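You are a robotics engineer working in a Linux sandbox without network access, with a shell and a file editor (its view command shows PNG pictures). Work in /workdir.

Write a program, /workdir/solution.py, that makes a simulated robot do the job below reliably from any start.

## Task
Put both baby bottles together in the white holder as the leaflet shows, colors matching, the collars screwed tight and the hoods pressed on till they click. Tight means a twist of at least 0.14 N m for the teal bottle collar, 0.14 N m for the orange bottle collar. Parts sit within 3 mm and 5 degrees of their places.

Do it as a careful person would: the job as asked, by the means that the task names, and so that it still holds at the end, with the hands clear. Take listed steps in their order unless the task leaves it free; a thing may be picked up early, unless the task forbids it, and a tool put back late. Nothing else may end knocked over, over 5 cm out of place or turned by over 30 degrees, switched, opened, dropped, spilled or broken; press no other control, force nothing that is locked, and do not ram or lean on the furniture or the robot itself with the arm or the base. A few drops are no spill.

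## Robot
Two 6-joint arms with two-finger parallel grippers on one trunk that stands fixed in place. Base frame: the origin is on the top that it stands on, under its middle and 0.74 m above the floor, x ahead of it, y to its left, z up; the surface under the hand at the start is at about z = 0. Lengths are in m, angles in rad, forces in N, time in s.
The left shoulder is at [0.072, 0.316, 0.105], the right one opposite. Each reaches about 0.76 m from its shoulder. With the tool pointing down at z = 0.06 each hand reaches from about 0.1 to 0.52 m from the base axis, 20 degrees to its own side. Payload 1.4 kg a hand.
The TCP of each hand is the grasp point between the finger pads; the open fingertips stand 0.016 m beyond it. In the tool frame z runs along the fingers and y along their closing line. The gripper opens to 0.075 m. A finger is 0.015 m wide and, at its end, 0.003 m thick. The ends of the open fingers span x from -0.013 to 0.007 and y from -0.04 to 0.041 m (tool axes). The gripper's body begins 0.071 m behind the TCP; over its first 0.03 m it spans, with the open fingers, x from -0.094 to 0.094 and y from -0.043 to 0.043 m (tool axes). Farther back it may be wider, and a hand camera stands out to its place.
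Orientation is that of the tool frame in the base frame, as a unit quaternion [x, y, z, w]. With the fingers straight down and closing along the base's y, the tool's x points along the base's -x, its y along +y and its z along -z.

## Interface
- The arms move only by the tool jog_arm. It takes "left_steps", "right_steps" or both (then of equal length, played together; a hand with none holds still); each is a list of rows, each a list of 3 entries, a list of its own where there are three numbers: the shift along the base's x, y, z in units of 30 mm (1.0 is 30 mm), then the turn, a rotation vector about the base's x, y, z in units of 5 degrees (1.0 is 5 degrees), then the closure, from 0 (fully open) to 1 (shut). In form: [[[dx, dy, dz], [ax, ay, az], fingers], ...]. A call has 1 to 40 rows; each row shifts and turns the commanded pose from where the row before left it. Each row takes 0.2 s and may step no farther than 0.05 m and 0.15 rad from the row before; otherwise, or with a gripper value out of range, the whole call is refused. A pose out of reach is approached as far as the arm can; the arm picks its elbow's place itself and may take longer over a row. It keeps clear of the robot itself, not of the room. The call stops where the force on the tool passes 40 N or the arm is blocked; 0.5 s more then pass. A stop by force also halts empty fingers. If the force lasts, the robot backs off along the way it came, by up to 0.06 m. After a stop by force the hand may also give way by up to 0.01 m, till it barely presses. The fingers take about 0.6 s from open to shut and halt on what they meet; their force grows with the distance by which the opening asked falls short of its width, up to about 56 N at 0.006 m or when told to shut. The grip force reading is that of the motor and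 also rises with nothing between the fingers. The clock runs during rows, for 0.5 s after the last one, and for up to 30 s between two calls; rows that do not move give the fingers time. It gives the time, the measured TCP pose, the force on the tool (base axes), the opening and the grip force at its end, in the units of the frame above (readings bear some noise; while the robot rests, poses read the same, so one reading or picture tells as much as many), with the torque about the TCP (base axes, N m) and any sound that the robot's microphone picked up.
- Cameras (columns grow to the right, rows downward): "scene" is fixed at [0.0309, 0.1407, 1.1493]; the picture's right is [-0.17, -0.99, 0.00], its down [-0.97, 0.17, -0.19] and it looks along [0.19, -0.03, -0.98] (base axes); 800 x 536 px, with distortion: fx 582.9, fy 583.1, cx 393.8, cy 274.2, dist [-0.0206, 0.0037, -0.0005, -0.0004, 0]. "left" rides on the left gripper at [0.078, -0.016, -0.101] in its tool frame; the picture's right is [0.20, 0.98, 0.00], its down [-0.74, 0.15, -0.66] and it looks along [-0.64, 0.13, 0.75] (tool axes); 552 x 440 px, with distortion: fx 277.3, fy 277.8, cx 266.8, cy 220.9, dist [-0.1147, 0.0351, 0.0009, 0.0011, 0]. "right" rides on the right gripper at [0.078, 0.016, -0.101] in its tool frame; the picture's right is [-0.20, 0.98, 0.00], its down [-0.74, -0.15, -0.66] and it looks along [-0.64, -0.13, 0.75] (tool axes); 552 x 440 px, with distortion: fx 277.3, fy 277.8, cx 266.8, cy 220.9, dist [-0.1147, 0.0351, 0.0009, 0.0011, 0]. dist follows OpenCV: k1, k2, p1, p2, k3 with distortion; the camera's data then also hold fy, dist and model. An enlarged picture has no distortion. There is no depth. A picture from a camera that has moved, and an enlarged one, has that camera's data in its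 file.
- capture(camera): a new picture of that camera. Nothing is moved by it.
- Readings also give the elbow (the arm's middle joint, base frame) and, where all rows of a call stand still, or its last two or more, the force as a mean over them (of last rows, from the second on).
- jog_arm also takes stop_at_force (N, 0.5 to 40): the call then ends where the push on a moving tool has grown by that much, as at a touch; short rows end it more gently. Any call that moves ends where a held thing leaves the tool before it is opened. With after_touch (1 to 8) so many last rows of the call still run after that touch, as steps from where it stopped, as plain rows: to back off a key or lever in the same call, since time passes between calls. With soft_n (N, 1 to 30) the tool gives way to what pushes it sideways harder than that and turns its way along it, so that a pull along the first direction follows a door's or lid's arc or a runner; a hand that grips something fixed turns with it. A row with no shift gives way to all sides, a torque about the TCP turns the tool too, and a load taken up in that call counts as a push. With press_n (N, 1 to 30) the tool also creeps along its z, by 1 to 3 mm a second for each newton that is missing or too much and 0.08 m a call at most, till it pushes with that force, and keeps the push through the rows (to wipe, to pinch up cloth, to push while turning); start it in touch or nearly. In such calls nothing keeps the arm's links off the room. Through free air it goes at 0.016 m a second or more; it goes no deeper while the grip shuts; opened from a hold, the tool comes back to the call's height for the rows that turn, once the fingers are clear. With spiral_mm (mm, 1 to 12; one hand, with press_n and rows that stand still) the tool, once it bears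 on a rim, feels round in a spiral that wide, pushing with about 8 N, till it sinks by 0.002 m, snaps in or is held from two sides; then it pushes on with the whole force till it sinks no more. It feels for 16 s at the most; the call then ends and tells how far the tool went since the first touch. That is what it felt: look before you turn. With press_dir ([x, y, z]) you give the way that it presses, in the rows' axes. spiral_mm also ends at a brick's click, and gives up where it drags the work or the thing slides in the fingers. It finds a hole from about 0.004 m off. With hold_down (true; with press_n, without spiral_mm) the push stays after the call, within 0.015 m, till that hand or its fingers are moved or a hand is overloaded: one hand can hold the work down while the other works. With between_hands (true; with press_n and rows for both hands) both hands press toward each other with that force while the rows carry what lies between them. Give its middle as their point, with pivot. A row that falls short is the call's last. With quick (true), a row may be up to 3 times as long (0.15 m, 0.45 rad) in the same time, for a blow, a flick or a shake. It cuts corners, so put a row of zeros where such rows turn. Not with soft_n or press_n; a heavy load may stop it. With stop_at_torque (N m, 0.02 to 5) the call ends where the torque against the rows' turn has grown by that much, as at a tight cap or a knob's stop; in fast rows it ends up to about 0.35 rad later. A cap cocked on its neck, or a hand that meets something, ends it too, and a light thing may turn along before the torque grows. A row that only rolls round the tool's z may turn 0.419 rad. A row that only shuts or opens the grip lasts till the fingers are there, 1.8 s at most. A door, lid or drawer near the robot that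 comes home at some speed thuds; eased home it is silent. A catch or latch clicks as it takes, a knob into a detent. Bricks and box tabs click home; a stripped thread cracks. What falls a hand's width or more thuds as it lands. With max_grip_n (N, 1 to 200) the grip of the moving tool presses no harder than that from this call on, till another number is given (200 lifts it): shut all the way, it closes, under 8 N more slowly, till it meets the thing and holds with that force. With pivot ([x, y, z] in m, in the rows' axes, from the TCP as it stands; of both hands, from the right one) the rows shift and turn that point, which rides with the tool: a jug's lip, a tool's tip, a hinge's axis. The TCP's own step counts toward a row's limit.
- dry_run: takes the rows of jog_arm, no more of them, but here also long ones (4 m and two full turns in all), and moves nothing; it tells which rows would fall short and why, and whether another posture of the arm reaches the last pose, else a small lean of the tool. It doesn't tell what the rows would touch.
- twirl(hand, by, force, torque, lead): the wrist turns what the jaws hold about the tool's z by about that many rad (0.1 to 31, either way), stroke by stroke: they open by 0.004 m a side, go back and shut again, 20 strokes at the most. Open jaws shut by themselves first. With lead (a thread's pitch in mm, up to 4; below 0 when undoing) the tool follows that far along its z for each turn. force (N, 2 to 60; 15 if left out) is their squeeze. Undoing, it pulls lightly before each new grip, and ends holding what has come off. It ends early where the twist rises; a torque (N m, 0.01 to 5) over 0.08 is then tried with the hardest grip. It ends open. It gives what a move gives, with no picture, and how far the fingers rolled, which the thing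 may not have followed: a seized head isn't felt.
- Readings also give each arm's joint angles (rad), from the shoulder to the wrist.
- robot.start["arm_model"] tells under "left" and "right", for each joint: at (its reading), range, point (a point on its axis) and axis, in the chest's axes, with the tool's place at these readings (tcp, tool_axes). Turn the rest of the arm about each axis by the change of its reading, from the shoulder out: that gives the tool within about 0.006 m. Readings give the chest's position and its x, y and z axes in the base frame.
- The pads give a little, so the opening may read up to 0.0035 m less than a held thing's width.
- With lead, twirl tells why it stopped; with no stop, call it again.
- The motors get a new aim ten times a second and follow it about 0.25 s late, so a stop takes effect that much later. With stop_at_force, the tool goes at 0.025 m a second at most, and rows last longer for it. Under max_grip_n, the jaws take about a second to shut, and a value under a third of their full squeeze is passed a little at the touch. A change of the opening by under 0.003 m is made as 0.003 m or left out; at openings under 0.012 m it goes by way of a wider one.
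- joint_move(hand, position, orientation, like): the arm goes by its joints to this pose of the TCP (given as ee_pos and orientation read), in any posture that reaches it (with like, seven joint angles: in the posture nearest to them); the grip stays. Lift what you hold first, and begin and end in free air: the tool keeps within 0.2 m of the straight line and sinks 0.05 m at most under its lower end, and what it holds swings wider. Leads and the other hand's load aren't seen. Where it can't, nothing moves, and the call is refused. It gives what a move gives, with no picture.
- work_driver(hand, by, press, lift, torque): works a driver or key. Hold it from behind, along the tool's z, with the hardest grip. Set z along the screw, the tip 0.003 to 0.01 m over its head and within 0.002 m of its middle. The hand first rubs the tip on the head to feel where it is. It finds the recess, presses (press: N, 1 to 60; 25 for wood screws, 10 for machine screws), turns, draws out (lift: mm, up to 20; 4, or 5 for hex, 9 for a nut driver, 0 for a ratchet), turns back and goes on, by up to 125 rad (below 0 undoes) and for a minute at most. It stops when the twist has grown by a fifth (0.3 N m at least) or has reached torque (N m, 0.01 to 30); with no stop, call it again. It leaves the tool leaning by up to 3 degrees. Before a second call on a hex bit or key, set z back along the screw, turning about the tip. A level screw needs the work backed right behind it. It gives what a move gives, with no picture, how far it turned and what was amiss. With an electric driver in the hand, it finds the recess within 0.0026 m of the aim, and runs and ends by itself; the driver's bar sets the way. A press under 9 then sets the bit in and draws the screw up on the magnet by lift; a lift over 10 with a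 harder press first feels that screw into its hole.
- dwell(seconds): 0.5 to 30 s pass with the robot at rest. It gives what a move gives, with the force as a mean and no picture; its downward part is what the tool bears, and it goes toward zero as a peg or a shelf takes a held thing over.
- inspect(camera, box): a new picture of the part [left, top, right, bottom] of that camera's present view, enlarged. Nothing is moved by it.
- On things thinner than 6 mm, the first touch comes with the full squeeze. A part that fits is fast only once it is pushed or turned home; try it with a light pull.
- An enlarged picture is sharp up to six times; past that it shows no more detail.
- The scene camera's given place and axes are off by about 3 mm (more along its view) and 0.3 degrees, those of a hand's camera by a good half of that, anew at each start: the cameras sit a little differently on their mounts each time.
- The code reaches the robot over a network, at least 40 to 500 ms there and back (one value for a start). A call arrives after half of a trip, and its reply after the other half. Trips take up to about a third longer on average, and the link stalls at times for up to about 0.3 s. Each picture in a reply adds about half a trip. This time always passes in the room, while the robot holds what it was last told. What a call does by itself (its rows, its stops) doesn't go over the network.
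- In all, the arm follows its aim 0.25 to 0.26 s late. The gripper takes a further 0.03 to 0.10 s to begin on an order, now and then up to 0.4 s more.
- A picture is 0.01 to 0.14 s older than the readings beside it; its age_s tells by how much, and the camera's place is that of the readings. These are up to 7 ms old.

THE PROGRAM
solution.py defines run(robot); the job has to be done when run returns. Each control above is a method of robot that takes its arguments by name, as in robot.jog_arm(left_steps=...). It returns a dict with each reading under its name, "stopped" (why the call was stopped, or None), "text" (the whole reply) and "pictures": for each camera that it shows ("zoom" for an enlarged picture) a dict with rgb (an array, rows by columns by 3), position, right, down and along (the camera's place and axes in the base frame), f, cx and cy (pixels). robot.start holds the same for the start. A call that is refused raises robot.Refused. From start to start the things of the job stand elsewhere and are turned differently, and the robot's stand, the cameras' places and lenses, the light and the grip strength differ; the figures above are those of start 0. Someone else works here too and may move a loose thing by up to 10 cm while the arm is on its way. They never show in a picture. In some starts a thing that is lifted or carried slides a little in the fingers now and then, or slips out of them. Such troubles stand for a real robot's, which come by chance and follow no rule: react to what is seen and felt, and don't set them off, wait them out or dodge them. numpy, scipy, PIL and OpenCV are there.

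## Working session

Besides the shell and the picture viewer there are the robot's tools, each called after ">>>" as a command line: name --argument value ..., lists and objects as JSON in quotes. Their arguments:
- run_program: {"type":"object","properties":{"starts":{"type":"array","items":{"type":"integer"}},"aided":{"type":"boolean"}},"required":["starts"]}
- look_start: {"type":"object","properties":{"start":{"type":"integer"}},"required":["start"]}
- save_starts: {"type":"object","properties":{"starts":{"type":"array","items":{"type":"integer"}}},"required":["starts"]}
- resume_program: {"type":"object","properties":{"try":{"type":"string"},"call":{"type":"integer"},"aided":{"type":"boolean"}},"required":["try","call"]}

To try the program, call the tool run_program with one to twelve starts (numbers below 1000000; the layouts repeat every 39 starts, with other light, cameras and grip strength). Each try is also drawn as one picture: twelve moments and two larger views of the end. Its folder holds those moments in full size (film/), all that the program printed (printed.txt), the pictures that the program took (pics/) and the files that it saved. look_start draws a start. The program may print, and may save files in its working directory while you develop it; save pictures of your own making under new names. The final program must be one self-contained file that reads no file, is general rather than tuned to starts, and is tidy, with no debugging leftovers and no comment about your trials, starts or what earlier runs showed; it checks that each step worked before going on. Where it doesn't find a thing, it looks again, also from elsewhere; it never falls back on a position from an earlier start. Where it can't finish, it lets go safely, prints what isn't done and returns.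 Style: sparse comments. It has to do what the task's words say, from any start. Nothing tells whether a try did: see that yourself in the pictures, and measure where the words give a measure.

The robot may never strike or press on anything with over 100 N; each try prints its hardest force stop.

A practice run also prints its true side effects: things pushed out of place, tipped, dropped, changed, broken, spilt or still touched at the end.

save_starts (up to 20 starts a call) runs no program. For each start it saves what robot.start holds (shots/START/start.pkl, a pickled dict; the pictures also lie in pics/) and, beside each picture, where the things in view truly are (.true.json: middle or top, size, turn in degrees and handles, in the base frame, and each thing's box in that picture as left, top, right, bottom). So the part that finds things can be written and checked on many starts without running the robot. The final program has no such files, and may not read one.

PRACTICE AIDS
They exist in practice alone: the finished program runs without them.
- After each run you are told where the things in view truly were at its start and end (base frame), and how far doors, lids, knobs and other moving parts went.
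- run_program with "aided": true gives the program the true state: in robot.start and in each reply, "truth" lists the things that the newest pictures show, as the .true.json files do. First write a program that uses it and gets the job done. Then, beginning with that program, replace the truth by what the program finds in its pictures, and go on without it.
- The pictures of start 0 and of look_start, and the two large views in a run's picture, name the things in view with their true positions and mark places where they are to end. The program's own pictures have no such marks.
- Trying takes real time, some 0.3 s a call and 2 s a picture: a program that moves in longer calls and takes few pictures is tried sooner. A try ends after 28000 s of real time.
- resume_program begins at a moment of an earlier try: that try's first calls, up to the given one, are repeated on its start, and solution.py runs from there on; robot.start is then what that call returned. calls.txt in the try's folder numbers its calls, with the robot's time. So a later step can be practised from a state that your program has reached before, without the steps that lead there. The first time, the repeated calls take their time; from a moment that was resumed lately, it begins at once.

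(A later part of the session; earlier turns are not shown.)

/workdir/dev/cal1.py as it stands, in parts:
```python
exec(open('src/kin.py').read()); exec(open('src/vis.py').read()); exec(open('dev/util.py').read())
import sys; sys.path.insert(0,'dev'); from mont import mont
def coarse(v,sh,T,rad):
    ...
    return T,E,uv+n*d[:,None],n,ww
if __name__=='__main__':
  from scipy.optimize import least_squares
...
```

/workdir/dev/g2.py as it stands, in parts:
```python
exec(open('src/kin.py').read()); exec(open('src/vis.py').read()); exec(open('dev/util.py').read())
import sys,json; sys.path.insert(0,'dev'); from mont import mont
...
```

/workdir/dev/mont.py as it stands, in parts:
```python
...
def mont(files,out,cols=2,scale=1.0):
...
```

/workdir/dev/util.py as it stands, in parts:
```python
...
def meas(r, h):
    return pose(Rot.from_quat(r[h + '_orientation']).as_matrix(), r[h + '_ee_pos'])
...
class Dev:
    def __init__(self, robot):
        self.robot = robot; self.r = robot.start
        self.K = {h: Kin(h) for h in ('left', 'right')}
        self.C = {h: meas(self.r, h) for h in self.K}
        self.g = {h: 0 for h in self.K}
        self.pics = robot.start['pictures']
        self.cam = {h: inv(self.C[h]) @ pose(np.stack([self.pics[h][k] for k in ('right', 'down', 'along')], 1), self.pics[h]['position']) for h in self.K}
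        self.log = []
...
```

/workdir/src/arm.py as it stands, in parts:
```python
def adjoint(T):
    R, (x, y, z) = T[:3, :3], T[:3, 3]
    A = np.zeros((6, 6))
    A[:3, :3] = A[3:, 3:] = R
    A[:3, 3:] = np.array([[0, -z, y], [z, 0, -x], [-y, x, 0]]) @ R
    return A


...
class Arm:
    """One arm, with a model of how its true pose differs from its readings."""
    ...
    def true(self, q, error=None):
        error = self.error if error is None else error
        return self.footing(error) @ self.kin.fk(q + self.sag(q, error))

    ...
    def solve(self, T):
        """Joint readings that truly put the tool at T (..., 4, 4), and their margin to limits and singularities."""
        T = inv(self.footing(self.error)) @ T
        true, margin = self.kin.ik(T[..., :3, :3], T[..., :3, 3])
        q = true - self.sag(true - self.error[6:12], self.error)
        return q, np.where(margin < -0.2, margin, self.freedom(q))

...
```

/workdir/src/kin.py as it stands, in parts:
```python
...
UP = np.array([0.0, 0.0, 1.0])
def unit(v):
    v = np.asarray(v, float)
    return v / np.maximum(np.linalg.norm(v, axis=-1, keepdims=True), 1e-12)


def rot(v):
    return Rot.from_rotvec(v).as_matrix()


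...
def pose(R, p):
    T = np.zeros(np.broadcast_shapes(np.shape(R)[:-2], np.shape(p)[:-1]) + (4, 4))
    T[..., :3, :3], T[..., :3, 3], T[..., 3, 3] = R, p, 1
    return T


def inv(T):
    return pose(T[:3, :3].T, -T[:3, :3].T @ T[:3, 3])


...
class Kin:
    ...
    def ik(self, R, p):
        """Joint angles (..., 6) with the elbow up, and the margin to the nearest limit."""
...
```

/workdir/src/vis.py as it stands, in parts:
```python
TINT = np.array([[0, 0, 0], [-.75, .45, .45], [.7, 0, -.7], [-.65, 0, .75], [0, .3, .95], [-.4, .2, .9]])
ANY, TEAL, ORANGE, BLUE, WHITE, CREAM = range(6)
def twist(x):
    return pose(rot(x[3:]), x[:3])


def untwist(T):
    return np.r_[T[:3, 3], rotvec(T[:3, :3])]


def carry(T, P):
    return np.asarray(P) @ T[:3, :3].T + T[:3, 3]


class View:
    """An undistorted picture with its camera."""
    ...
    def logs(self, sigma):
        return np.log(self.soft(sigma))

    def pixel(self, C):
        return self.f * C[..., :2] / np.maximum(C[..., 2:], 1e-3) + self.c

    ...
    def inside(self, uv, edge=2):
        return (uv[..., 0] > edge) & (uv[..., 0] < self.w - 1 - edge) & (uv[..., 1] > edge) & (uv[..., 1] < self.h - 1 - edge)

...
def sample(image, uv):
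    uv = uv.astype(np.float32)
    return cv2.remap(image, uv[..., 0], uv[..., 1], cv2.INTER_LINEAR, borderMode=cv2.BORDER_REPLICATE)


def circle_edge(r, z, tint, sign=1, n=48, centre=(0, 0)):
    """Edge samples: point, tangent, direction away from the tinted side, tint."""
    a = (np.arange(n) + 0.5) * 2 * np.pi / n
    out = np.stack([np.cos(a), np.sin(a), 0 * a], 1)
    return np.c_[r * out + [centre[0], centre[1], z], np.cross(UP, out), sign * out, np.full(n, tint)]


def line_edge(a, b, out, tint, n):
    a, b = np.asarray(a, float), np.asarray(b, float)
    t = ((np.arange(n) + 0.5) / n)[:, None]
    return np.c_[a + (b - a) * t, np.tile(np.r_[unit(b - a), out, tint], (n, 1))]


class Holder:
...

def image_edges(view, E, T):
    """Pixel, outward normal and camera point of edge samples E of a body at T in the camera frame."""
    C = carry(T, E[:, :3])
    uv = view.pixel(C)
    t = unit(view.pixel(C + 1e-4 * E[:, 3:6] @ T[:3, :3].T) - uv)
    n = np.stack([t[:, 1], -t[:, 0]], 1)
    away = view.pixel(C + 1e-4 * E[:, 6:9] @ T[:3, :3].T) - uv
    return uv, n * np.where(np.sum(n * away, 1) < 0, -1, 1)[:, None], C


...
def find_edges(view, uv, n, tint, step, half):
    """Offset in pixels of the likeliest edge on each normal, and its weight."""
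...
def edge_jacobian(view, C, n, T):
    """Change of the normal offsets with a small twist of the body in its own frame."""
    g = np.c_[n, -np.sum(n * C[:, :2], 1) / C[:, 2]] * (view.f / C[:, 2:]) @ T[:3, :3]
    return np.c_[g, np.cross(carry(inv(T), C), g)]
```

```bash
cd /workdir; python - <<'E'
s=open('src/vis.py').read()
s=s.replace('''def image_edges(''','''class Lathe:
    """A solid of revolution; profile and rings (r, z, tint, side of the tint) in mm."""

    def __init__(self, profile, tint, rings=()):
        P = np.array(profile, float) / 1000
        self.P = np.vstack([[0, P[0, 1]], P, [0, P[-1, 1]]])
        self.step = np.diff(self.P, axis=0)
        self.normal = unit(self.step[:, ::-1] * [1, -1])
        self.tint = np.broadcast_to(tint, len(self.step))
        self.rings, self.radius, self.height = rings, P[:, 0].max(), P[-1, 1]

    def hides(self, eye, P, reach=1.0, grow=0.0):
        """Whether the rays from the eye to P, times reach, pass through the solid."""
        d = (P - eye)[:, None]
        keep = self.step[:, 1] > 0
        (r, z), (dr, dz) = self.P[:-1][keep].T, self.step[keep].T
        rise = np.where(np.abs(d[..., 2]) < 1e-9, 1e-9, d[..., 2])
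        ta, tb = (z - eye[2]) / rise, (z + dz - eye[2]) / rise
        lo, hi = np.maximum(np.minimum(ta, tb), 0), np.minimum(np.maximum(ta, tb), np.reshape(reach, (-1, 1)))
        r0, r1 = r + grow + dr / dz * (eye[2] - z), dr / dz * rise
        a, b, c = np.sum(d[..., :2] ** 2, -1) - r1 ** 2, d[..., :2] @ eye[:2] - r0 * r1, eye[:2] @ eye[:2] - r0 ** 2
        mid = np.clip(-b / np.where(np.abs(a) < 1e-12, 1e-12, a), lo, hi)
        least = np.minimum.reduce([(a * t + 2 * b) * t + c for t in (lo, hi, mid)])
        return ((least < 0) & (lo < hi)).any(1)

    def edges(self, eye):
        E, rho, phi = [], np.hypot(*eye[:2]) + 1e-9, np.arctan2(eye[1], eye[0])
        facing = lambda C, n: n[0] * np.sum((eye - C[:, :3]) * C[:, 6:9], 1) + n[1] * (eye[2] - C[:, 2]) > 0
        for i in range(1, len(self.step)):
            (r, z), na, nb = self.P[i], self.normal[i - 1], self.normal[i]
            if na[0] * nb[1] - na[1] * nb[0] > 0:
                C = circle_edge(r, z, min(self.tint[i - 1:i + 1]), 1, int(r / 0.0005) + 8)
                C = C[facing(C, na) != facing(C, nb)]
                C[:, 6:9] = unit(C[:, 6:9] * (na + nb)[0] + UP * (na + nb)[1])
                E.append(C)
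            if nb[0] > 0 and abs(cos := (r - nb[1] * (eye[2] - z) / nb[0]) / rho) < 1:
                for a in (phi - np.arccos(cos), phi + np.arccos(cos)):
                    spun = lambda p: [p[0] * np.cos(a), p[0] * np.sin(a), p[1]]
                    n = int(np.linalg.norm(self.step[i]) / 0.003) + 1
                    E.append(line_edge(spun(self.P[i]), spun(self.P[i + 1]), spun(nb), self.tint[i], n))
        E = np.vstack(E)
        ray = unit(E[:, :3] - eye)
        out = unit(np.cross(ray, E[:, 3:6]))
        out *= np.sign(np.sum(out * E[:, 6:9], 1))[:, None]
        E = [E[~self.hides(eye, E[:, :3] + 0.0004 * out, 3.0)]]
        for r, z, tint, side in self.rings:
            C = circle_edge(r / 1000, z / 1000, tint, -1, int(r * 2) + 8)
            if side:
                C[:, 6:9] = -side * UP
            E.append(C[~self.hides(eye, C[:, :3] + 0.0015 * unit(eye - C[:, :3]))])
        return np.vstack(E)


def image_edges(''')
open('src/vis.py','w').write(s)
E
cat > dev/prof.py <<'E'
exec(open('dev/cal1.py').read().split("if __name__")[0])
from scipy.optimize import least_squares
L=pickle.load(open('runs/009_start38/log.pkl','rb'))
def truthT(o):
    R=rot([0,0,np.radians(o['yaw'])])
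    if o['tilt']>45: R=R@rot([0,np.radians(o['tilt']),0])
    return pose(R,np.array(o['centre'])-R[:,2]*o['size'][2]/2)
M={
'teat':([0,1,2],lambda p:Lathe([(21,0),(21,p[0]),(p[1],p[0]),(p[2],p[3]),(p[4],p[5]),(p[6],p[7]),(p[8],p[9]),(p[10],38)],CREAM),[2,16,15.5,13,11,20,5.3,27,5.8,35,4.2]),
'collar':([3,4,5],lambda p:Lathe([(p[4],0),(p[4],p[0]),(p[1],p[0]),(p[2],20)],TEAL,[(p[3],20,TEAL,0)]),[11,25,25,17,28]),
'hood':([6,7,8],lambda p:Lathe([(28,0),(28,p[0]),(p[1],p[2]),(p[3],48)],TEAL),[20,16,45,14]),
'short':([9,10,11],lambda p:Lathe([(p[0],0),(p[1],3),(p[1],p[2]),(p[3],p[2]+.01),(p[3],p[4]),(p[1],p[4]+.01),(p[1],p[5]),(p[6],p[7]),(p[6],90)],[WHITE]*4+[ORANGE]+[WHITE]*5,[(p[3],p[2],ORANGE,1),(p[3],p[4],ORANGE,-1)]),[25,27,50,27.3,64,66,21,76]),
'tall':([12,13],lambda p:Lathe([(p[0],0),(p[1],3),(p[1],p[2]),(p[3],p[2]+.01),(p[3],p[4]),(p[1],p[4]+.01),(p[1],p[5]),(p[6],p[7]),(p[6],140)],[WHITE]*4+[TEAL]+[WHITE]*5,[(p[3],p[2],TEAL,1),(p[3],p[4],TEAL,-1)]),[25,27,100,27.3,114,116,21,126]),
'lvent':([14,15,16],lambda p:Lathe([(p[0]*.6,0),(p[0],2),(p[0],p[1]),(p[2],p[3]),(p[2],p[4]),(21,p[4]),(21,p[5]),(p[6],p[5]),(p[6],141)],BLUE),[4.5,100,16,120,129,133,9.5]),
'svent':([17,18],lambda p:Lathe([(p[0]*.6,0),(p[0],2),(p[0],p[1]),(p[2],p[3]),(p[2],p[4]),(21,p[4]),(21,p[5]),(p[6],p[5]),(p[6],91)],BLUE),[4.5,50,16,70,79,83,9.5]),
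}
ims=[]
for name in sys.argv[1:]:
    idx,make,p=M[name]; p=np.array(p,float); p0=p.copy()
    obs=[]
    for i in idx:
        v=View(L[i]['pic']); T=coarse(v,make(p),inv(v.T)@truthT(L[i]['o']),110); obs.append([v,T,inv(v.T)@truthT(L[i]['o'])])
    for it,step in enumerate((4,4,4,3,3,2,2,2,1,1,1,1)):
        sh=make(p); Js=[];ds=[];ws=[]
        for k,(v,T,T0) in enumerate(obs):
            eye=inv(T)[:3,3];E=sh.edges(eye); uv,n,C=image_edges(v,E,T); d,w=find_edges(v,uv,n,E[:,9].astype(int),step,5)
            J=np.zeros((len(E),6*len(obs)+len(p))); J[:,6*k:6*k+6]=edge_jacobian(v,C,n,T)
            for j in range(len(p)):
                E2=make(p+np.eye(len(p))[j]*.01).edges(eye); u2=image_edges(v,E2,T)[0]
                D=np.linalg.norm(u2[None]-uv[:,None],axis=2); m=D.argmin(1)
                J[:,6*len(obs)+j]=np.where(D.min(1)<.5,np.sum((u2[m]-uv)*n,1)/.01,0)
            Js.append(J);ds.append(d);ws.append(w)
        J,d,w=np.vstack(Js),np.concatenate(ds),np.concatenate(ws); x=np.zeros(J.shape[1])
        pri=np.r_[np.tile([1e3,1e3,1e3,1e3,1e3,1e6],len(obs)),np.full(len(p),.05 if it>2 else 1e3)]
        for k in range(6):
            ww=w/(1+((d-J@x)/(step*(2 if k<2 else .8)))**2)**2
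            x=np.linalg.solve(J.T@(J*ww[:,None])+np.diag(pri),J.T@(ww*d))
        for k,o in enumerate(obs): o[1]=o[1]@twist(x[6*k:6*k+6])
        p=p+x[6*len(obs):]
    print(name,np.round(p,1),'rms',np.sqrt(np.average((d-J@x)**2,weights=ww)).round(2),'w',ww.mean().round(2))
    for v,T,T0 in obs:
        print('   dist',np.linalg.norm(T[:3,3]).round(4),np.linalg.norm(T0[:3,3]).round(4),np.degrees(np.arccos(T[:3,2]@T0[:3,2])).round(1))
        im=v.rgb[:,:,::-1].copy()
        for q in image_edges(v,make(p).edges(inv(T)[:3,3]),T)[0]: cv2.circle(im,tuple(np.round(q).astype(int)),1,(255,0,255),-1)
        ims.append(im)
mont(ims,'v/a.png',3,1)
E
python dev/prof.py teat collar hood
```

```text
teat [ 3.3 17.4 15.9 13.1 14.5 16.4  6.2 25.8  6.1 34.8  3.6] rms 0.33 w 0.3
   dist 0.1974 0.191 4.3
   dist 0.2212 0.2154 1.9
   dist 0.1673 0.1799 6.3
collar [10.2 28.2 23.9 17.6 28.3] rms 0.3 w 0.53
   dist 0.1934 0.1966 4.7
   dist 0.1893 0.1939 4.9
   dist 0.1813 0.1899 4.8
hood [18.2 17.8 42.5 12.7] rms 0.35 w 0.32
   dist 0.2355 0.2374 10.3
   dist 0.219 0.233 8.1
   dist 0.2535 0.2666 5.7
```

View /workdir/v/a.png

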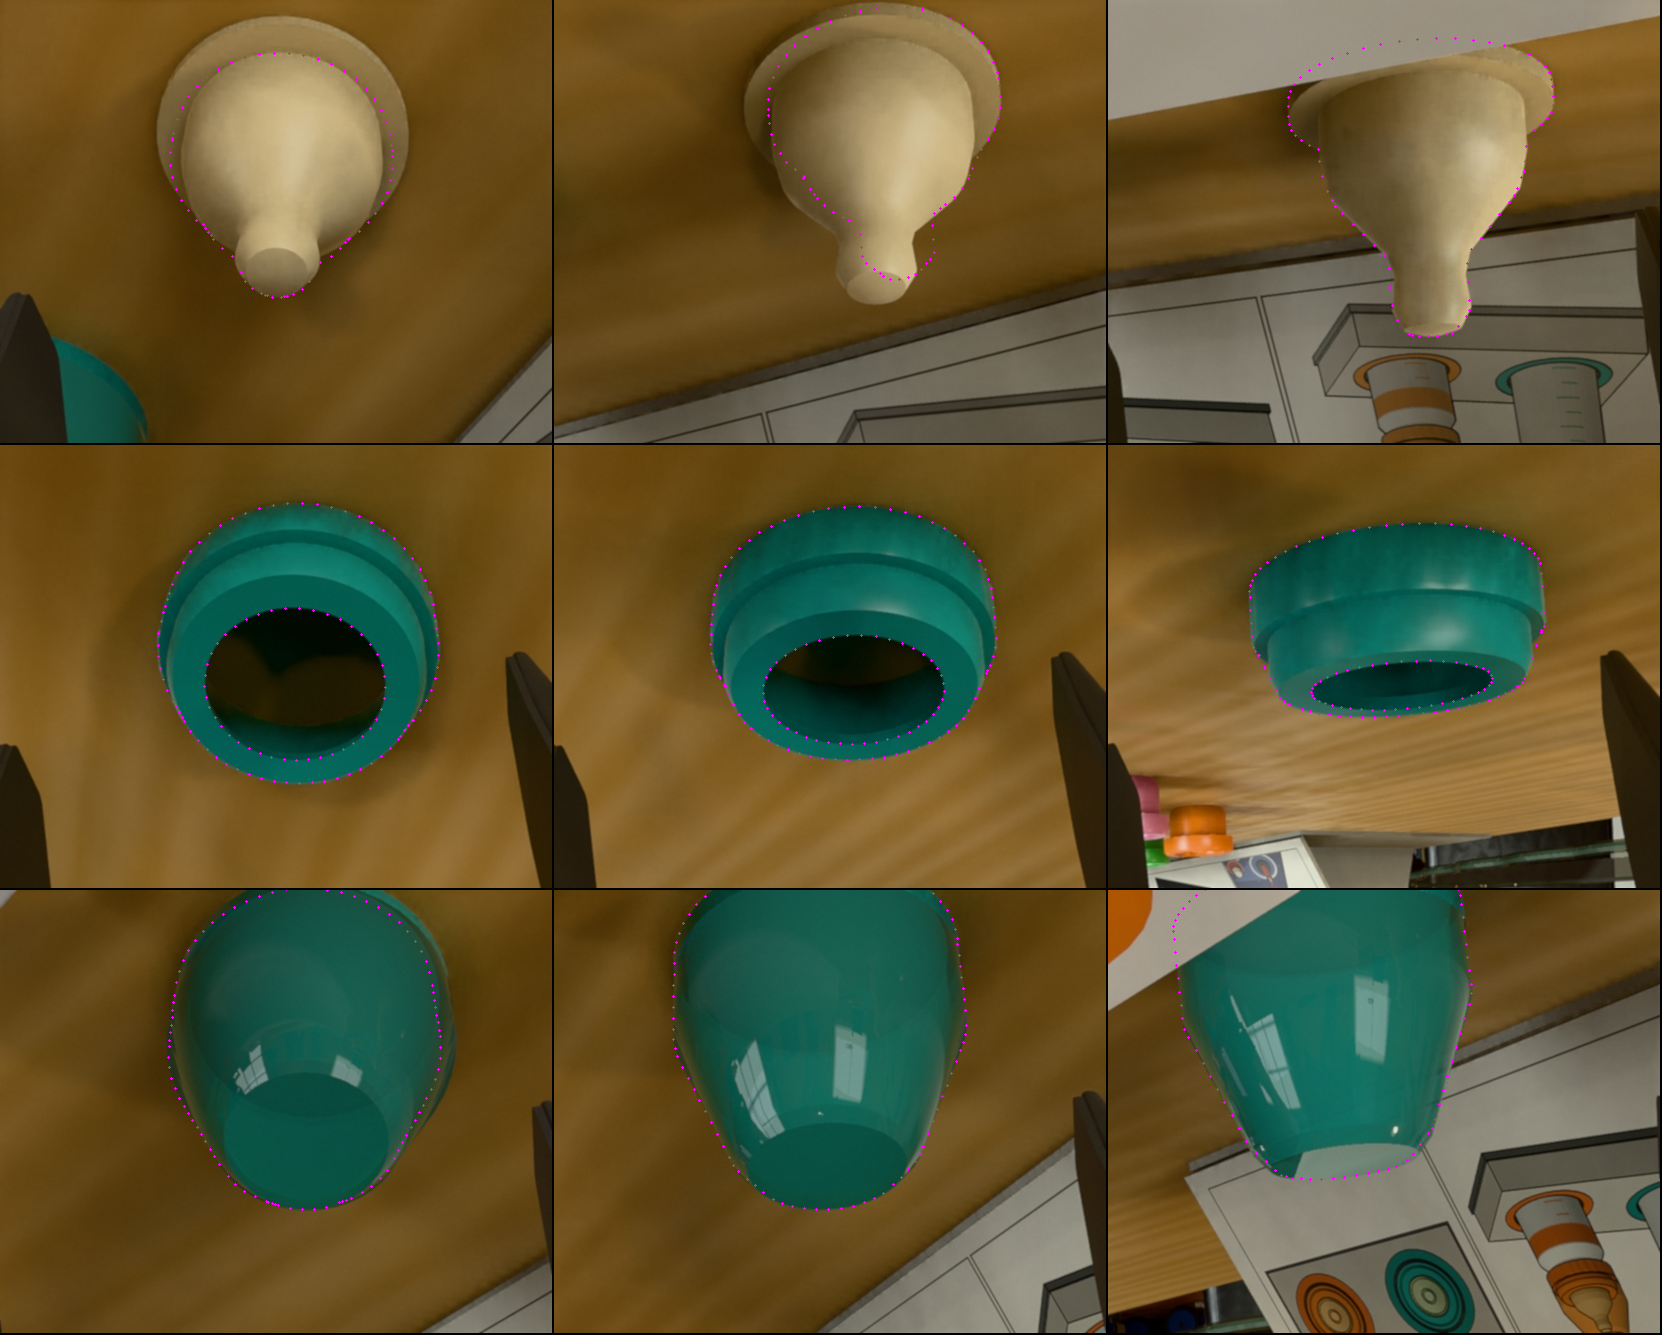

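```bash
cd /workdir; cat >> src/vis.py <<'E'


def search(view, E, T, cov, rng, keep=3):
    """The poses near T, within its covariance, whose outline best follows the picture's edges."""
    E = E[::len(E) // 130 + 1]
    uv, n, C = image_edges(view, E, T)
    val, vec = np.linalg.eigh(cov)
    root = vec * np.sqrt(np.clip(val, 0, None))
    _, reach, axes = np.linalg.svd(edge_jacobian(view, C, n, T) @ root / np.sqrt(len(E)), full_matrices=False)
    blur = float(np.clip(2 ** np.round(np.log2(reach[0] / 3 + 1e-3)), 1, 8))
    active = reach > blur / 2
    Z, tint = rng.normal(0, 1.3, (1500, 6)) * active, TINT[E[:, 9].astype(int)].astype(np.float32)
    for _ in range(3):
        X = Z @ axes @ root.T
        P = view.pixel(carry(T, E[:, :3] @ np.swapaxes(rot(X[:, 3:]), 1, 2) + X[:, None, :3]))
        step = sample(view.logs(blur), P - 1.3 * blur * n) - sample(view.logs(blur), P + 1.3 * blur * n)
        r = np.clip(np.einsum('hnc,nc->hn', step, tint), 0, None) * view.inside(P)
        score = np.mean(r / (r + 0.15), 1) - 0.002 * np.sum(Z ** 2, 1)
        best = []
        for _ in range(keep):
            best.append(np.argmax(score))
            score[np.linalg.norm((Z - Z[best[-1]]) * reach, axis=1) < 2 * blur] -= 1
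        Z = np.repeat(Z[best], 150, 0)
        Z += rng.normal(0, 1, Z.shape) * np.minimum(blur / (reach + 1e-6), 0.7) * (np.arange(len(Z)) % 150 > 0)[:, None]
        blur = max(blur / 2, 1.0)
    return X[best]


class Fit:
    """Pose of a shape in the camera frame from a prior (T, cov), with what the picture alone says about it."""

    def __init__(self, view, shape, T, cov, hidden, rng):
        self.view, self.shape, self.prior, self.cov, self.hidden = view, shape, T, cov + np.eye(6) * 1e-10, hidden
        self.T, self.quality, self.seen, self.surprise = T, 0.0, 0.0, 0.0
        E, share = self.visible(T)
        if len(E) >= 15:
            tries = [self.refine(x) for x in search(view, E, T, cov, rng)]
            self.T, self.quality, self.seen, self.surprise, self.info = max(tries, key=lambda t: t[1] * t[2] - 0.002 * t[3])

    def visible(self, T):
        E = self.shape.edges(inv(T)[:3, 3])
        C = carry(T, E[:, :3])
        good = self.view.inside(self.view.pixel(C), 4) & (C[:, 2] > 0.02) & ~self.hidden(carry(self.view.T, C))
        return E[good], good.mean()

    def refine(self, x):
        stiff = np.linalg.inv(self.cov)
        for i, step in enumerate((2, 2, 1.4, 1, 1)):
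            T = self.prior @ twist(x)
            if i in (0, 2):
                E, share = self.visible(T)
            if len(E) < 15:
                return T, 0.0, share, 0.0, np.zeros((6, 6))
            uv, n, C = image_edges(self.view, E, T)
            d, w = find_edges(self.view, uv, n, E[:, 9].astype(int), step, 4)
            J, dx = edge_jacobian(self.view, C, n, T), np.zeros(6)
            for scale in (2, 1.4, 1, 1):
                weight = w / (1 + ((d - J @ dx) / (1.3 * step * scale)) ** 2) ** 2
                info = J.T @ (J * weight[:, None]) / 1.5
                dx = np.linalg.solve(info + stiff, J.T @ (weight * d) / 1.5 - stiff @ x)
            x = untwist(twist(x) @ twist(dx))
        quality = np.mean(np.minimum(2 * w, 1) * (np.abs(d - J @ dx) < 1.5))
        return self.prior @ twist(x), quality, share, x @ stiff @ x, info
E
cat > src/cal.py <<'E'


def spread(*sigmas):
    """Covariance of a twist from three lengths in mm and three angles in degrees."""
    return np.diag((np.array(sigmas) * np.repeat([1e-3, np.pi / 180], 3)) ** 2)


def seen_from(T, cov):
    """A covariance in the frame in which T is given, in the frame of T."""
    A = adjoint(inv(T))
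    return A @ cov @ A.T


class Calibration:
    """Kalman filter over the errors of both arms and all cameras, with the holder as the target."""
    SLOT = {'left': slice(0, 22), 'right': slice(22, 44), 'scene': slice(44, 50)}
    NOISE = spread(0.35, 0.35, 0.35, 0.1, 0.1, 0.1)

    def __init__(self, arms, mounts):
        self.arms, self.mounts = arms, mounts
        hand = np.r_[Arm.SIGMA ** 2, np.diag(spread(1.7, 1.7, 2.5, 0.2, 0.2, 0.2))]
        self.x = np.r_[Arm.MEAN, np.zeros(6), Arm.MEAN, np.zeros(15)]
        self.P = np.diag(np.r_[hand, hand, np.diag(spread(3, 3, 6, 0.3, 0.3, 0.3)), np.zeros(3)])

    def camera(self, name, q, x=None):
        e = (self.x if x is None else x)[self.SLOT[name]]
        mount = self.mounts[name] @ twist(e[-6:])
        return mount if name == 'scene' else self.arms[name].true(q, e[:16]) @ mount

    def holder(self, x=None):
        x = self.x if x is None else x
        return pose(rot([0, 0, x[52]]), [x[50], x[51], 0])

    def loosen(self, mm, T=None):
        """The holder may have shifted by so much, from T if that is given."""
        self.P[50:, 50:] += np.diag(np.array([1e-3, 1e-3, 5e-3]) * mm) ** 2
        if T is not None:
            self.x[50:] = T[0, 3], T[1, 3], np.arctan2(T[1, 0], T[0, 0])

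    def expect(self, name, q, x=None):
        """The holder in the camera frame and how it changes with the state."""
        x = self.x if x is None else x
        view = lambda x: inv(self.camera(name, q, x)) @ self.holder(x)
        T, J = view(x), np.zeros((6, len(x)))
        for i in np.r_[self.SLOT[name], 50:53]:
            J[:, i] = untwist(inv(T) @ view(x + 1e-5 * np.eye(len(x))[i])) / 1e-5
        return T, J

    def prior(self, name, q):
        T, J = self.expect(name, q)
        return T, J @ self.P @ J.T + seen_from(T, self.NOISE)

    def doubt(self, name, q):
        """Covariance of the camera's pose, in its own frame."""
        T, J = self.expect(name, q)
        return seen_from(inv(T), J[:, :50] @ self.P[:50, :50] @ J[:, :50].T) + self.NOISE

    def update(self, name, q, T, info):
        """Take in a sighting of the holder, unless it contradicts the others."""
        noise = 2 * np.linalg.inv(info + np.eye(6)) + seen_from(T, self.NOISE)
        x = self.x
        for _ in range(3):
            guess, J = self.expect(name, q, x)
            miss = untwist(inv(guess) @ T) + J @ (x - self.x)
            S = J @ self.P @ J.T + noise
            gain = self.P @ J.T @ np.linalg.inv(S)
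            x = self.x + gain @ miss
        self.surprise = miss @ np.linalg.solve(S, miss)
        if self.surprise > 45:
            return False
        self.x, self.P = x, self.P - gain @ S @ gain.T
        for side, arm in self.arms.items():
            arm.error = self.x[self.SLOT[side]][:16]
        return True
E
cat > dev/prof.py <<'E'
for f in ('src/kin.py','src/vis.py','src/arm.py','src/cal.py','dev/util.py'): exec(open(f).read())
import sys; sys.path.insert(0,'dev'); from mont import mont
rng=np.random.default_rng(0)
st=pickle.load(open('shots/38/start.pkl','rb'))
arms={h:Arm(h) for h in('left','right')}
mounts={h:inv(meas(st,h))@View(st['pictures'][h]).T for h in arms}; mounts['scene']=View(st['pictures']['scene']).T
cal=Calibration(arms,mounts); cal.loosen(5,pose(rot([0,0,np.radians(-89)]),[.285,.016,0]))
def Q(e):
    if e['cam']=='scene': return None
    M=meas(e['r'],e['cam']); return arms[e['cam']].kin.ik(M[:3,:3],M[:3,3])[0]
none=lambda P:np.zeros(len(P),bool)
L=pickle.load(open('runs/009_start38/log.pkl','rb'))
for e in pickle.load(open('runs/007_start38/log.pkl','rb'))+L[19:]:
    v=View(e['pic']); q=Q(e); v.T=cal.camera(e['cam'],q); T,cov=cal.prior(e['cam'],q); t0=time.time()
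    f=Fit(v,Holder(),T,cov,none,rng); ok=cal.update(e['cam'],q,f.T,f.info)
    print(e['cam'],'q %.2f seen %.2f sur %.1f'%(f.quality,f.seen,f.surprise),ok,round(cal.surprise,1),np.round(untwist(inv(T)@f.T)*np.repeat([1e3,57.3],3),1),round(time.time()-t0,2))
print(np.round(cal.x[50:],4))
pickle.dump([(cal.camera(e['cam'],Q(e)),cal.doubt(e['cam'],Q(e))) for e in L],open('dev/prof.pkl','wb'))
for e in L[:19:3]: print(np.round(np.sqrt(np.diag(cal.doubt(e['cam'],Q(e))))*np.repeat([1e3,57.3],3),2))
E
python dev/prof.py
```

```text
scene q 1.00 seen 1.00 sur 0.7 True 0.7 [-4.7 -5.  -0.3 -0.1  0.2  0.1] 0.08
left q 1.00 seen 1.00 sur 3.7 True 3.7 [ -2.5  -4.3 -11.1   0.1   1.8  -3.7] 0.09
left q 1.00 seen 1.00 sur 3.1 True 2.8 [ 2.2  1.5 -0.1  0.  -0.1  0.2] 0.06
left q 0.99 seen 1.00 sur 9.4 True 8.5 [-1.  -3.6 -3.5 -0.5  0.5  0.5] 0.07
left q 1.00 seen 1.00 sur 14.9 True 14.5 [-4.1  3.8  1.3  0.2  0.2  0.2] 0.06
left q 1.00 seen 1.00 sur 4.7 True 3.8 [ 0.8  1.9  1.4  0.3 -0.1 -0.1] 0.07
left q 1.00 seen 1.00 sur 3.9 True 3.8 [ 0.7  1.9  1.6  0.2 -0.2  0.1] 0.06
left q 1.00 seen 1.00 sur 3.7 True 2.3 [-0.4  1.4  0.4  0.1 -0.1 -0.1] 0.07
left q 1.00 seen 1.00 sur 17.3 True 13.8 [ 0.5  4.8  2.5  0.3 -0.1 -0. ] 0.06
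left q 1.00 seen 1.00 sur 5.9 True 4.9 [-1.3  1.5 -0.7  0.   0.2  0.1] 0.06
left q 1.00 seen 1.00 sur 1.7 True 0.8 [-0.2  0.7 -0.  -0.   0.   0. ] 0.06
left q 1.00 seen 1.00 sur 1.1 True 0.7 [-0.4 -0.3 -0.5 -0.   0.  -0.1] 0.07
left q 1.00 seen 1.00 sur 5.0 True 4.6 [ 0.2  1.6  1.3  0.1 -0.2  0.1] 0.06
left q 0.99 seen 1.00 sur 41.9 True 36.4 [ 1.4 -4.8 -2.  -0.2  0.4 -0.6] 0.06
left q 0.16 seen 1.00 sur 12.5 True 11.9 [-1.8 -1.1 -3.2 -0.2  0.3  0.1] 0.06
left q 1.00 seen 1.00 sur 1.3 True 0.7 [ 0.   0.5  0.4  0.1 -0.  -0. ] 0.07
left q 0.99 seen 1.00 sur 3.0 True 1.2 [ 0.5  0.3  0.4 -0.1 -0.1 -0. ] 0.06
left q 1.00 seen 1.00 sur 17.5 True 16.5 [-1.3  3.4  0.5  0.1  0.   0.3] 0.07
left q 1.00 seen 1.00 sur 1.3 True 1.1 [ 0.6 -0.1  0.6  0.  -0.1 -0. ] 0.06
left q 1.00 seen 1.00 sur 3.3 True 2.4 [-0.7 -0.1 -1.1 -0.2  0.1  0.1] 0.07
left q 1.00 seen 1.00 sur 3.2 True 2.2 [ 1.  -0.7 -0.6 -0.1 -0.1 -0.1] 0.06
left q 1.00 seen 1.00 sur 2.4 True 1.5 [-0.2 -0.3 -0.7 -0.1  0.1 -0. ] 0.06
left q 1.00 seen 1.00 sur 1.9 True 1.8 [-0.6 -0.3 -0.9 -0.1  0.1  0. ] 0.06
left q 1.00 seen 1.00 sur 1.9 True 1.6 [ 0.4  0.2  0.9  0.1 -0.1 -0. ] 0.06
left q 1.00 seen 1.00 sur 4.0 True 2.5 [ 0.2 -0.5 -0.7 -0.1  0.1 -0.1] 0.06
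left q 1.00 seen 1.00 sur 3.1 True 2.5 [ 0.6 -1.   0.1 -0.  -0.  -0.2] 0.06
left q 1.00 seen 1.00 sur 0.1 True 0.1 [-0.2  0.   0.   0.   0.  -0. ] 0.06
left q 1.00 seen 1.00 sur 1.5 True 1.0 [-0.5  0.6 -0.2 -0.   0.   0.1] 0.06
left q 1.00 seen 1.00 sur 3.9 True 1.3 [-1.   0.4  0.1 -0.   0.1  0.1] 0.06
left q 1.00 seen 1.00 sur 4.3 True 3.9 [ 1.  -1.2  0.1 -0.1 -0.  -0.2] 0.06
left q 0.81 seen 1.00 sur 95.5 False 79.9 [ 10.2 -13.4   2.5  -1.3  -1.6  -0.3] 0.06
right q 1.00 seen 1.00 sur 3.9 True 3.7 [-17.5 -16.3  13.1  -1.3   4.    0.9] 0.08
right q 0.96 seen 1.00 sur 4.4 True 3.6 [ 0.5  4.3  1.8  0.2  0.2 -0.4] 0.06
right q 0.98 seen 1.00 sur 2.8 True 2.2 [ 0.8  1.1 -0.   0.1 -0.3  0. ] 0.06
right q 0.87 seen 1.00 sur 4.0 True 2.9 [-0.1  2.6  2.3  0.4  0.1  0. ] 0.06
right q 0.95 seen 1.00 sur 3.1 True 2.3 [-0.2 -0.4  0.8 -0.  -0.2  0.1] 0.06
right q 0.91 seen 1.00 sur 2.4 True 2.2 [-0.2  1.   1.3  0.1  0.2 -0.1] 0.06
right q 0.99 seen 1.00 sur 5.3 True 5.0 [-1.8 -1.7  0.2 -0.2  0.2  0.2] 0.07
right q 1.00 seen 1.00 sur 1.2 True 1.1 [ 0.2  0.9  0.5  0.1 -0.  -0. ] 0.06
right q 0.28 seen 1.00 sur 4.5 True 4.3 [ 1.4 -0.4 -2.9 -0.1 -0.4 -0. ] 0.07
right q 1.00 seen 1.00 sur 0.4 True 0.3 [-0.   0.1  0.1 -0.   0.  -0.1] 0.06
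right q 0.99 seen 1.00 sur 5.0 True 4.0 [ 0.8  0.6 -1.4 -0.  -0.2 -0.1] 0.07
right q 0.92 seen 1.00 sur 4.7 True 1.6 [ 0.5  0.1  1.2 -0.   0.1  0. ] 0.06
right q 0.86 seen 1.00 sur 10.9 True 10.2 [ 1.5 -0.8 -3.7 -0.5 -0.3  0.1] 0.06
right q 0.96 seen 1.00 sur 1.9 True 1.6 [-0.3 -1.2 -0.8 -0.1 -0.1  0.1] 0.06
right q 0.90 seen 1.00 sur 4.9 True 3.9 [ 0.5  1.9  0.5  0.1  0.  -0.2] 0.07
right q 0.99 seen 1.00 sur 0.7 True 0.7 [-0.4 -0.6  0.2 -0.   0.   0. ] 0.06
right q 1.00 seen 1.00 sur 5.3 True 5.0 [-1.5 -0.9  1.1  0.   0.2  0.1] 0.07
right q 0.95 seen 1.00 sur 3.1 True 2.7 [ 0.5  1.4  0.3  0.1  0.  -0.2] 0.06
right q 0.88 seen 1.00 sur 1.4 True 1.1 [-0.2 -0.8  0.2 -0.   0.   0.1] 0.06
right q 1.00 seen 1.00 sur 4.1 True 3.9 [-1.   0.2  1.4  0.1  0.2  0. ] 0.06
right q 0.98 seen 1.00 sur 5.1 True 3.9 [-0.3 -1.1 -1.2 -0.3 -0.   0. ] 0.07
right q 1.00 seen 1.00 sur 0.8 True 0.5 [ 0.3 -0.1 -0.1 -0.  -0.1  0.1] 0.06
right q 0.99 seen 1.00 sur 11.3 True 9.2 [-0.  -2.6  1.8 -0.3  0.4  0.2] 0.07
right q 0.98 seen 1.00 sur 5.4 True 4.6 [-0.4 -1.5 -1.2 -0.2 -0.1  0.1] 0.06
right q 0.97 seen 1.00 sur 92.3 False 90.8 [ 6.6  7.1 -2.6  0.3 -0.6 -0.7] 0.07
right q 0.98 seen 1.00 sur 2.5 True 2.2 [-0.3  0.6  1.   0.1  0.1 -0. ] 0.06
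right q 1.00 seen 1.00 sur 2.9 True 2.6 [ 0.5 -0.3 -1.1 -0.1 -0.1 -0. ] 0.06
right q 0.91 seen 1.00 sur 4.0 True 3.9 [-0.8 -1.4 -0.5 -0.2  0.1  0.1] 0.06
right q 1.00 seen 1.00 sur 1.2 True 0.9 [-0.1  0.5  0.6  0.1  0.1 -0. ] 0.06
right q 0.95 seen 1.00 sur 1.8 True 1.5 [ 0.6  0.8 -0.1  0.  -0.  -0.1] 0.06
scene q 1.00 seen 1.00 sur 0.1 True 0.0 [-0.5 -0.1 -0.  -0.   0.   0. ] 0.04
left q 0.98 seen 0.90 sur 21.7 True 20.7 [-2.6  0.7 -3.3 -0.2  0.7  0. ] 0.05
left q 0.96 seen 0.98 sur 18.9 True 13.5 [ 0.  -1.8 -1.2 -0.2  0.2 -0.2] 0.06
left q 0.98 seen 0.98 sur 13.5 True 9.7 [-0.5 -1.3 -0.7 -0.4  0.3 -0.1] 0.06
[ 0.2817  0.0148 -1.5551]
[2.87 2.39 2.37 0.14 0.25 0.24]
[3.13 2.14 2.06 0.15 0.22 0.23]
[2.93 2.17 2.15 0.14 0.23 0.24]
[2.87 2.21 1.92 0.14 0.21 0.23]
[2.91 1.81 3.14 0.13 0.26 0.19]
[3.41 1.61 2.63 0.13 0.25 0.17]
[2.92 1.14 3.58 0.13 0.27 0.16]
```

```bash
cd /workdir; cat dev/cal4.py; cat dev/e3.py; python dev/cal4.py | tail -40
```

```text
exec(open('dev/cal3.py').read().split('for name,use')[0])
def test(name,use,verbose=False):
 print('==',name)
 for run in ('007_start29','007_start38'):
  for h in ('left','right'):
    k=Kin(h); D=[]
    for o in O:
      if o['run']==run and o['cam']==h and o['w']>.6:
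        M=meas(o['r'],h); q=k.ik(M[:3,:3],M[:3,3])[0]; D.append((q,inv(M)@o['Tc'],o['H'],o['T'],torque(k,q),np.sign(q-o['q0'])))
    qm=np.mean([d[0] for d in D],0)
    def res(x,full=False):
        R=[]
        for q,X,H,T,tau,dr in D:
            dq=x[:6]+x[12:18]*tau+use[0]*x[18:24]*(q-qm)+use[1]*x[27:33]*(q-qm)**2+use[4]*x[40:46]*np.tanh(tau/0.03)
            Tp=pose(np.eye(3),k.base)@twist(x[33:39]*use[2])@pose(np.eye(3),-k.base)@k.fk(q+dq)@twist(x[6:12])
            T=T.copy(); T[:3,3]*=1+x[39]*use[3]
            Tt=H@twist(np.r_[x[24:26],0,0,0,x[26]])@inv(T)@inv(X)
            R.append(untwist(inv(Tp)@Tt)*U)
        if full: return np.array(R)
        return np.r_[(np.array(R)*[1,1,1,5,5,5]).ravel(),x[:6]*10,x[6:12]*100,x[12:24]*20,x[24:26]*2000,x[26]*200,x[27:]*20]
    s=least_squares(res,np.zeros(46),loss='soft_l1'); R=res(s.x,True); x=s.x
    print(run,h,'med',np.median(np.abs(R),0),'off',np.degrees(x[:6]),'mount',x[6:12]*U,'\n    flex',np.degrees(x[12:18]),*(['gain',np.degrees(x[18:24])]*use[0]+['sq',np.degrees(x[27:33])]*use[1]+['base',x[33:39]*U]*use[2]+['scale%',x[39]*100]*use[3]+['play',np.degrees(x[40:46])]*use[4]))
    if verbose and h=='left':
        for d,r in zip(D,R):
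            if np.abs(r[:3]).max()>2.2: print(d[0],d[4],r)
test('flex',(0,0,0,0,0),True)
test('gain',(1,0,0,0,0))
test('base',(0,0,1,1,0))
test('all',(1,1,1,1,1))
HP = np.array([[0, .04, .016], [0, -.04, .016], [-.094, .07, -.05], [-.094, -.07, -.05], [.1, 0, -.11], [-.044, 0, -.19], [-.12, 0, -.17]])
def safe(d, h, q):
    T = d.K[h].fk(q); P = HP @ T[:3, :3].T + T[:3, 3]
    return P[:, 2].min() > 0.17 and (P[:, 0] < 0.42 + 0.6 * P[:, 2]).all() and np.hypot(P[:, 0], P[:, 1]).min() > 0.11 and P[:, 0].min() > 0.03 and (P[:, 1] * d.K[h].s).max() < 0.2
def run(robot):
    d = Dev(robot)
    rng = np.random.default_rng(1)
    hold = [o for o in robot.start['truth'] if o['name'] == 'bottle holder'][0]
    c = np.array(hold['centre']); a = np.radians(hold['yaw'])
    corners = np.array([[x, y, .016] for x in (-.1, .1) for y in (-.05, .05)]) @ rot([0, 0, a]).T + c
    home = {}
    for h in d.K:
        T = d.C[h].copy(); T[2, 3] = 0.22; T[:3, :3] = rot(np.cross(T[:3, 3] - d.K[h].base, UP) / np.linalg.norm(np.cross(T[:3, 3] - d.K[h].base, UP)) * 0.5) @ T[:3, :3]
        d.line(h, T)
        home[h] = d.K[h].fk([-0.7, -0.5, 1.5, 1.2, 1.57, 0]); d.joint(h, home[h])
    d.zoom('scene', c, 0.3, 'scene')
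    for h in d.K:
        n = 0
        for it in range(200000):
            q = rng.uniform([-0.6, -1.2, 0.6, 0.2, 0.5, -2], [1.3, 1.0, 2.8, 1.5, 2.6, 2])
            if not safe(d, h, q): continue
            T = d.K[h].fk(q); Tc = T @ d.cam[h]
            v = dict(d.pics[h], position=Tc[:3, 3], right=Tc[:3, 0], down=Tc[:3, 1], along=Tc[:3, 2])
            uv, z = cam_proj(v, corners)
            if z.min() < 0.1 or z.max() > 0.5 or uv[:, 0].min() < 25 or uv[:, 0].max() > 525 or uv[:, 1].min() < 20 or uv[:, 1].max() > 165: continue
            q0 = d.q(h)[0]
            if d.q(h, T)[1] < 0.03 or not all(safe(d, h, q0 + (q - q0) * t) for t in np.linspace(0.05, 1, 20)): continue
            d.joint(h, T)
            box = [int(max(0, uv[:, 0].min() - 30)), int(max(0, uv[:, 1].min() - 30)), int(min(552, uv[:, 0].max() + 30)), int(uv[:, 1].max() + 30)]
            p = robot.inspect(camera=h, box=box)
            d.log.append(dict(tag='cal', cam=h, pic=p['pictures']['zoom'], r={k: v for k, v in d.r.items() if k != 'pictures'}, q0=q0, truth=p.get('truth')))
            n += 1
            if n == 30: break
        d.joint(h, home[h])
    d.zoom('scene', c, 0.3, 'scene')
    d.save()
[ 1.1  -0.96  2.24  0.96  1.31  0.2 ] [ 0.   -1.25  5.23  1.08  0.09 -0.01] [ 0.71 -2.71  0.89 -0.05  0.02  0.32]
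007_start29 right med [0.38 0.28 0.42 0.14 0.1  0.12] off [ 0.58 -0.59  0.1  -0.64  1.37  0.29] mount [ 1.51  2.42 -1.96  0.23 -0.24 -0.  ] 
    flex [0.   0.2  0.15 0.38 0.04 0.98]
007_start38 left med [0.58 0.62 0.4  0.11 0.24 0.16] off [ 0.19 -0.14  1.84 -0.1  -0.17  3.72] mount [ 5.03 -0.81 -3.85 -0.34 -0.48 -0.03] 
    flex [-0.    0.13 -0.38 -0.39  0.08  0.98]
[ 1.2  -1.16  2.17  1.27  2.25 -0.27] [ 0.   -2.93  4.31  0.97 -0.21  0.01] [-1.28  3.66  2.01 -0.1  -0.68  0.25]
[ 0.2  -0.51  1.7   1.4   1.13 -1.61] [0.   0.76 4.63 0.73 0.17 0.01] [ 0.7  -2.15  2.76 -0.07  0.16 -0.43]
[ 0.24 -0.86  2.14  1.05  1.4  -0.7 ] [ 0.   -0.82  5.17  1.01  0.05  0.01] [-2.94 -5.77  0.19  1.5  -0.79  1.3 ]
[ 0.76 -0.73  1.94  1.01  1.18  0.47] [ 0.   -0.18  5.06  1.07  0.13 -0.01] [ 3.08 -0.16  0.1  -0.05  0.25  0.33]
[ 0.96 -0.87  2.11  1.13  1.51  0.2 ] [ 0.   -1.03  5.02  0.97  0.03 -0.  ] [ 2.31 -0.37  0.19 -0.12  0.15  0.19]
[ 2.74 -0.76  2.04  2.68  2.43  1.41] [ 0.   -2.2   3.25 -0.91 -0.26  0.02] [-4.03  0.18 -0.31 -1.21  1.09  1.69]
007_start38 right med [0.53 0.51 0.44 0.1  0.2  0.09] off [ 0.11 -0.05 -0.33  1.86  3.75 -1.07] mount [-1.41  1.59  3.09  0.24  0.03 -0.01] 
    flex [-0.    0.19  0.17  0.79  0.8   0.65]
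== gain
007_start29 left med [0.37 0.92 0.89 0.2  0.16 0.15] off [ 1.67 -0.94 -1.57 -2.79  1.59  0.61] mount [-0.59 -1.57 -2.84 -0.17 -0.2  -0.  ] 
    flex [-0.   -0.03  0.43  0.21  5.01  0.58] gain [ 0.17  1.13 -0.2   0.48  2.69 -0.06]
007_start29 right med [0.44 0.37 0.39 0.13 0.09 0.1 ] off [ 0.57 -0.63  1.03 -0.51  1.3   0.28] mount [ 1.52  2.31 -1.92  0.25 -0.21 -0.  ] 
    flex [-0.    0.34 -0.04  0.21  0.32 -0.05] gain [ 0.23 -0.74  0.14 -0.29  0.23 -0.13]
007_start38 left med [0.45 0.89 0.58 0.14 0.23 0.17] off [ 0.23 -0.21  0.01 -0.57 -0.13  3.81] mount [ 4.84 -1.   -4.15 -0.35 -0.41 -0.03] 
    flex [ 0.   -0.39  0.05  0.23 -0.01 -0.68] gain [ 0.09  3.73  0.28  0.92  0.04 -0.18]
007_start38 right med [0.41 0.52 0.42 0.1  0.16 0.07] off [ 0.16 -0.14 -1.5   1.8   3.99 -1.01] mount [-1.66  1.62  2.97  0.2  -0.02 -0.01] 
    flex [ 0.    0.06  0.42  0.94 -0.82  0.01] gain [ 0.11  0.82 -0.22  0.33 -0.66 -0.07]
== base
007_start29 left med [0.23 0.62 0.53 0.11 0.17 0.11] off [ 0.6  -0.13 -0.86 -2.4   2.3   0.81] mount [-1.23 -1.64  0.3  -0.11 -0.07 -0.  ] 
    flex [ 0.    0.15  0.16  0.07 -0.01  0.85] base [-9.12 -1.69 -0.96 -0.35 -0.8  -0.15] scale% -0.11140913334425045
007_start29 right med [0.21 0.2  0.37 0.03 0.07 0.11] off [ 0.38 -0.08 -1.11  0.4   1.3   0.55] mount [ 1.39  2.52 -2.12 -0.03 -0.05 -0.  ] 
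    flex [-0.    0.19  0.24  0.14  1.03  0.66] base [ 2.48  1.76 -4.24  0.16 -0.95  0.1 ] scale% -0.07371437130218265
007_start38 left med [0.41 0.52 0.33 0.1  0.09 0.08] off [ 0.22  0.87 -0.4   0.63 -0.39  4.34] mount [ 3.92 -0.94 -1.36 -0.02 -0.22 -0.03] 
    flex [ 0.    0.13 -0.12 -0.34  1.15  1.3 ] base [ 0.2   3.73 -4.   -0.08 -1.43 -0.06] scale% 0.05110034536230847
007_start38 right med [0.27 0.14 0.35 0.08 0.14 0.06] off [ 0.54  0.04 -0.61  2.7   3.6  -0.54] mount [-1.44  1.2   1.24 -0.04  0.15 -0.01] 
    flex [-0.    0.18  0.13  0.47  1.21  1.36] base [ 9.74  4.66 -3.8  -0.23 -0.74  0.13] scale% 0.0337676969945624
== all
007_start29 left med [0.25 0.52 0.51 0.1  0.11 0.14] off [ 0.27 -0.25 -0.94 -2.27  1.12  0.64] mount [-2.66 -1.37 -0.28 -0.1  -0.02 -0.  ] 
    flex [-0.   -0.08  0.31 -0.22  5.21  0.01] gain [-0.53  0.72 -0.93 -0.71  2.37 -0.05] sq [ 1.23 -0.74  0.61 -0.62  1.11  0.  ] base [-6.55 -5.74 -4.75 -0.35 -0.9  -0.07] scale% -1.4337480093139974 play [-0.    0.2  -0.23  0.08  0.24 -0.03]
007_start29 right med [0.15 0.22 0.29 0.04 0.05 0.06] off [ 0.4  -0.11 -0.52  0.2   1.49  0.58] mount [ 1.41  2.56 -1.89 -0.05 -0.08 -0.  ] 
    flex [ 0.    0.05  0.17  0.21 -0.22  0.  ] gain [-0.02  0.75  0.02 -0.09 -0.4  -0.09] sq [ 0.18 -0.59 -0.   -0.02  0.03  0.05] base [ 2.39  1.57 -3.57  0.15 -0.92  0.1 ] scale% -0.09052192520979363 play [-0.    0.1  -0.13  0.05  0.05  0.01]
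007_start38 left med [0.29 0.31 0.41 0.04 0.06 0.08] off [ 0.16  0.57  1.2   0.37 -0.47  4.36] mount [ 5.13 -1.18 -0.82 -0.01 -0.17 -0.03] 
    flex [ 0.    0.03 -0.21  0.7   2.35 -0.02] gain [-0.09  1.26  0.47  0.17  0.4  -0.1 ] sq [ 0.19 -1.03 -0.25 -0.57 -0.41 -0.04] base [-1.8   6.13  4.31 -0.04 -1.45 -0.04] scale% 0.8370222491172754 play [ 0.    0.15  0.3  -1.51 -0.1   0.04]
007_start38 right med [0.35 0.21 0.36 0.04 0.08 0.05] off [ 0.63  0.29 -0.29  2.1   3.97 -0.52] mount [-0.9   1.51  1.65 -0.08  0.04 -0.01] 
    flex [0.   0.16 0.13 0.78 0.62 0.03] gain [ 0.04  1.3   0.43  0.62 -0.54  0.07] sq [ 0.02 -1.77  0.08  0.9  -0.86  0.08] base [ 8.8   3.27 -0.53 -0.07 -0.79  0.16] scale% 0.6228430268079543 play [-0.   -0.13 -0.07  0.2  -0.06  0.24]
```

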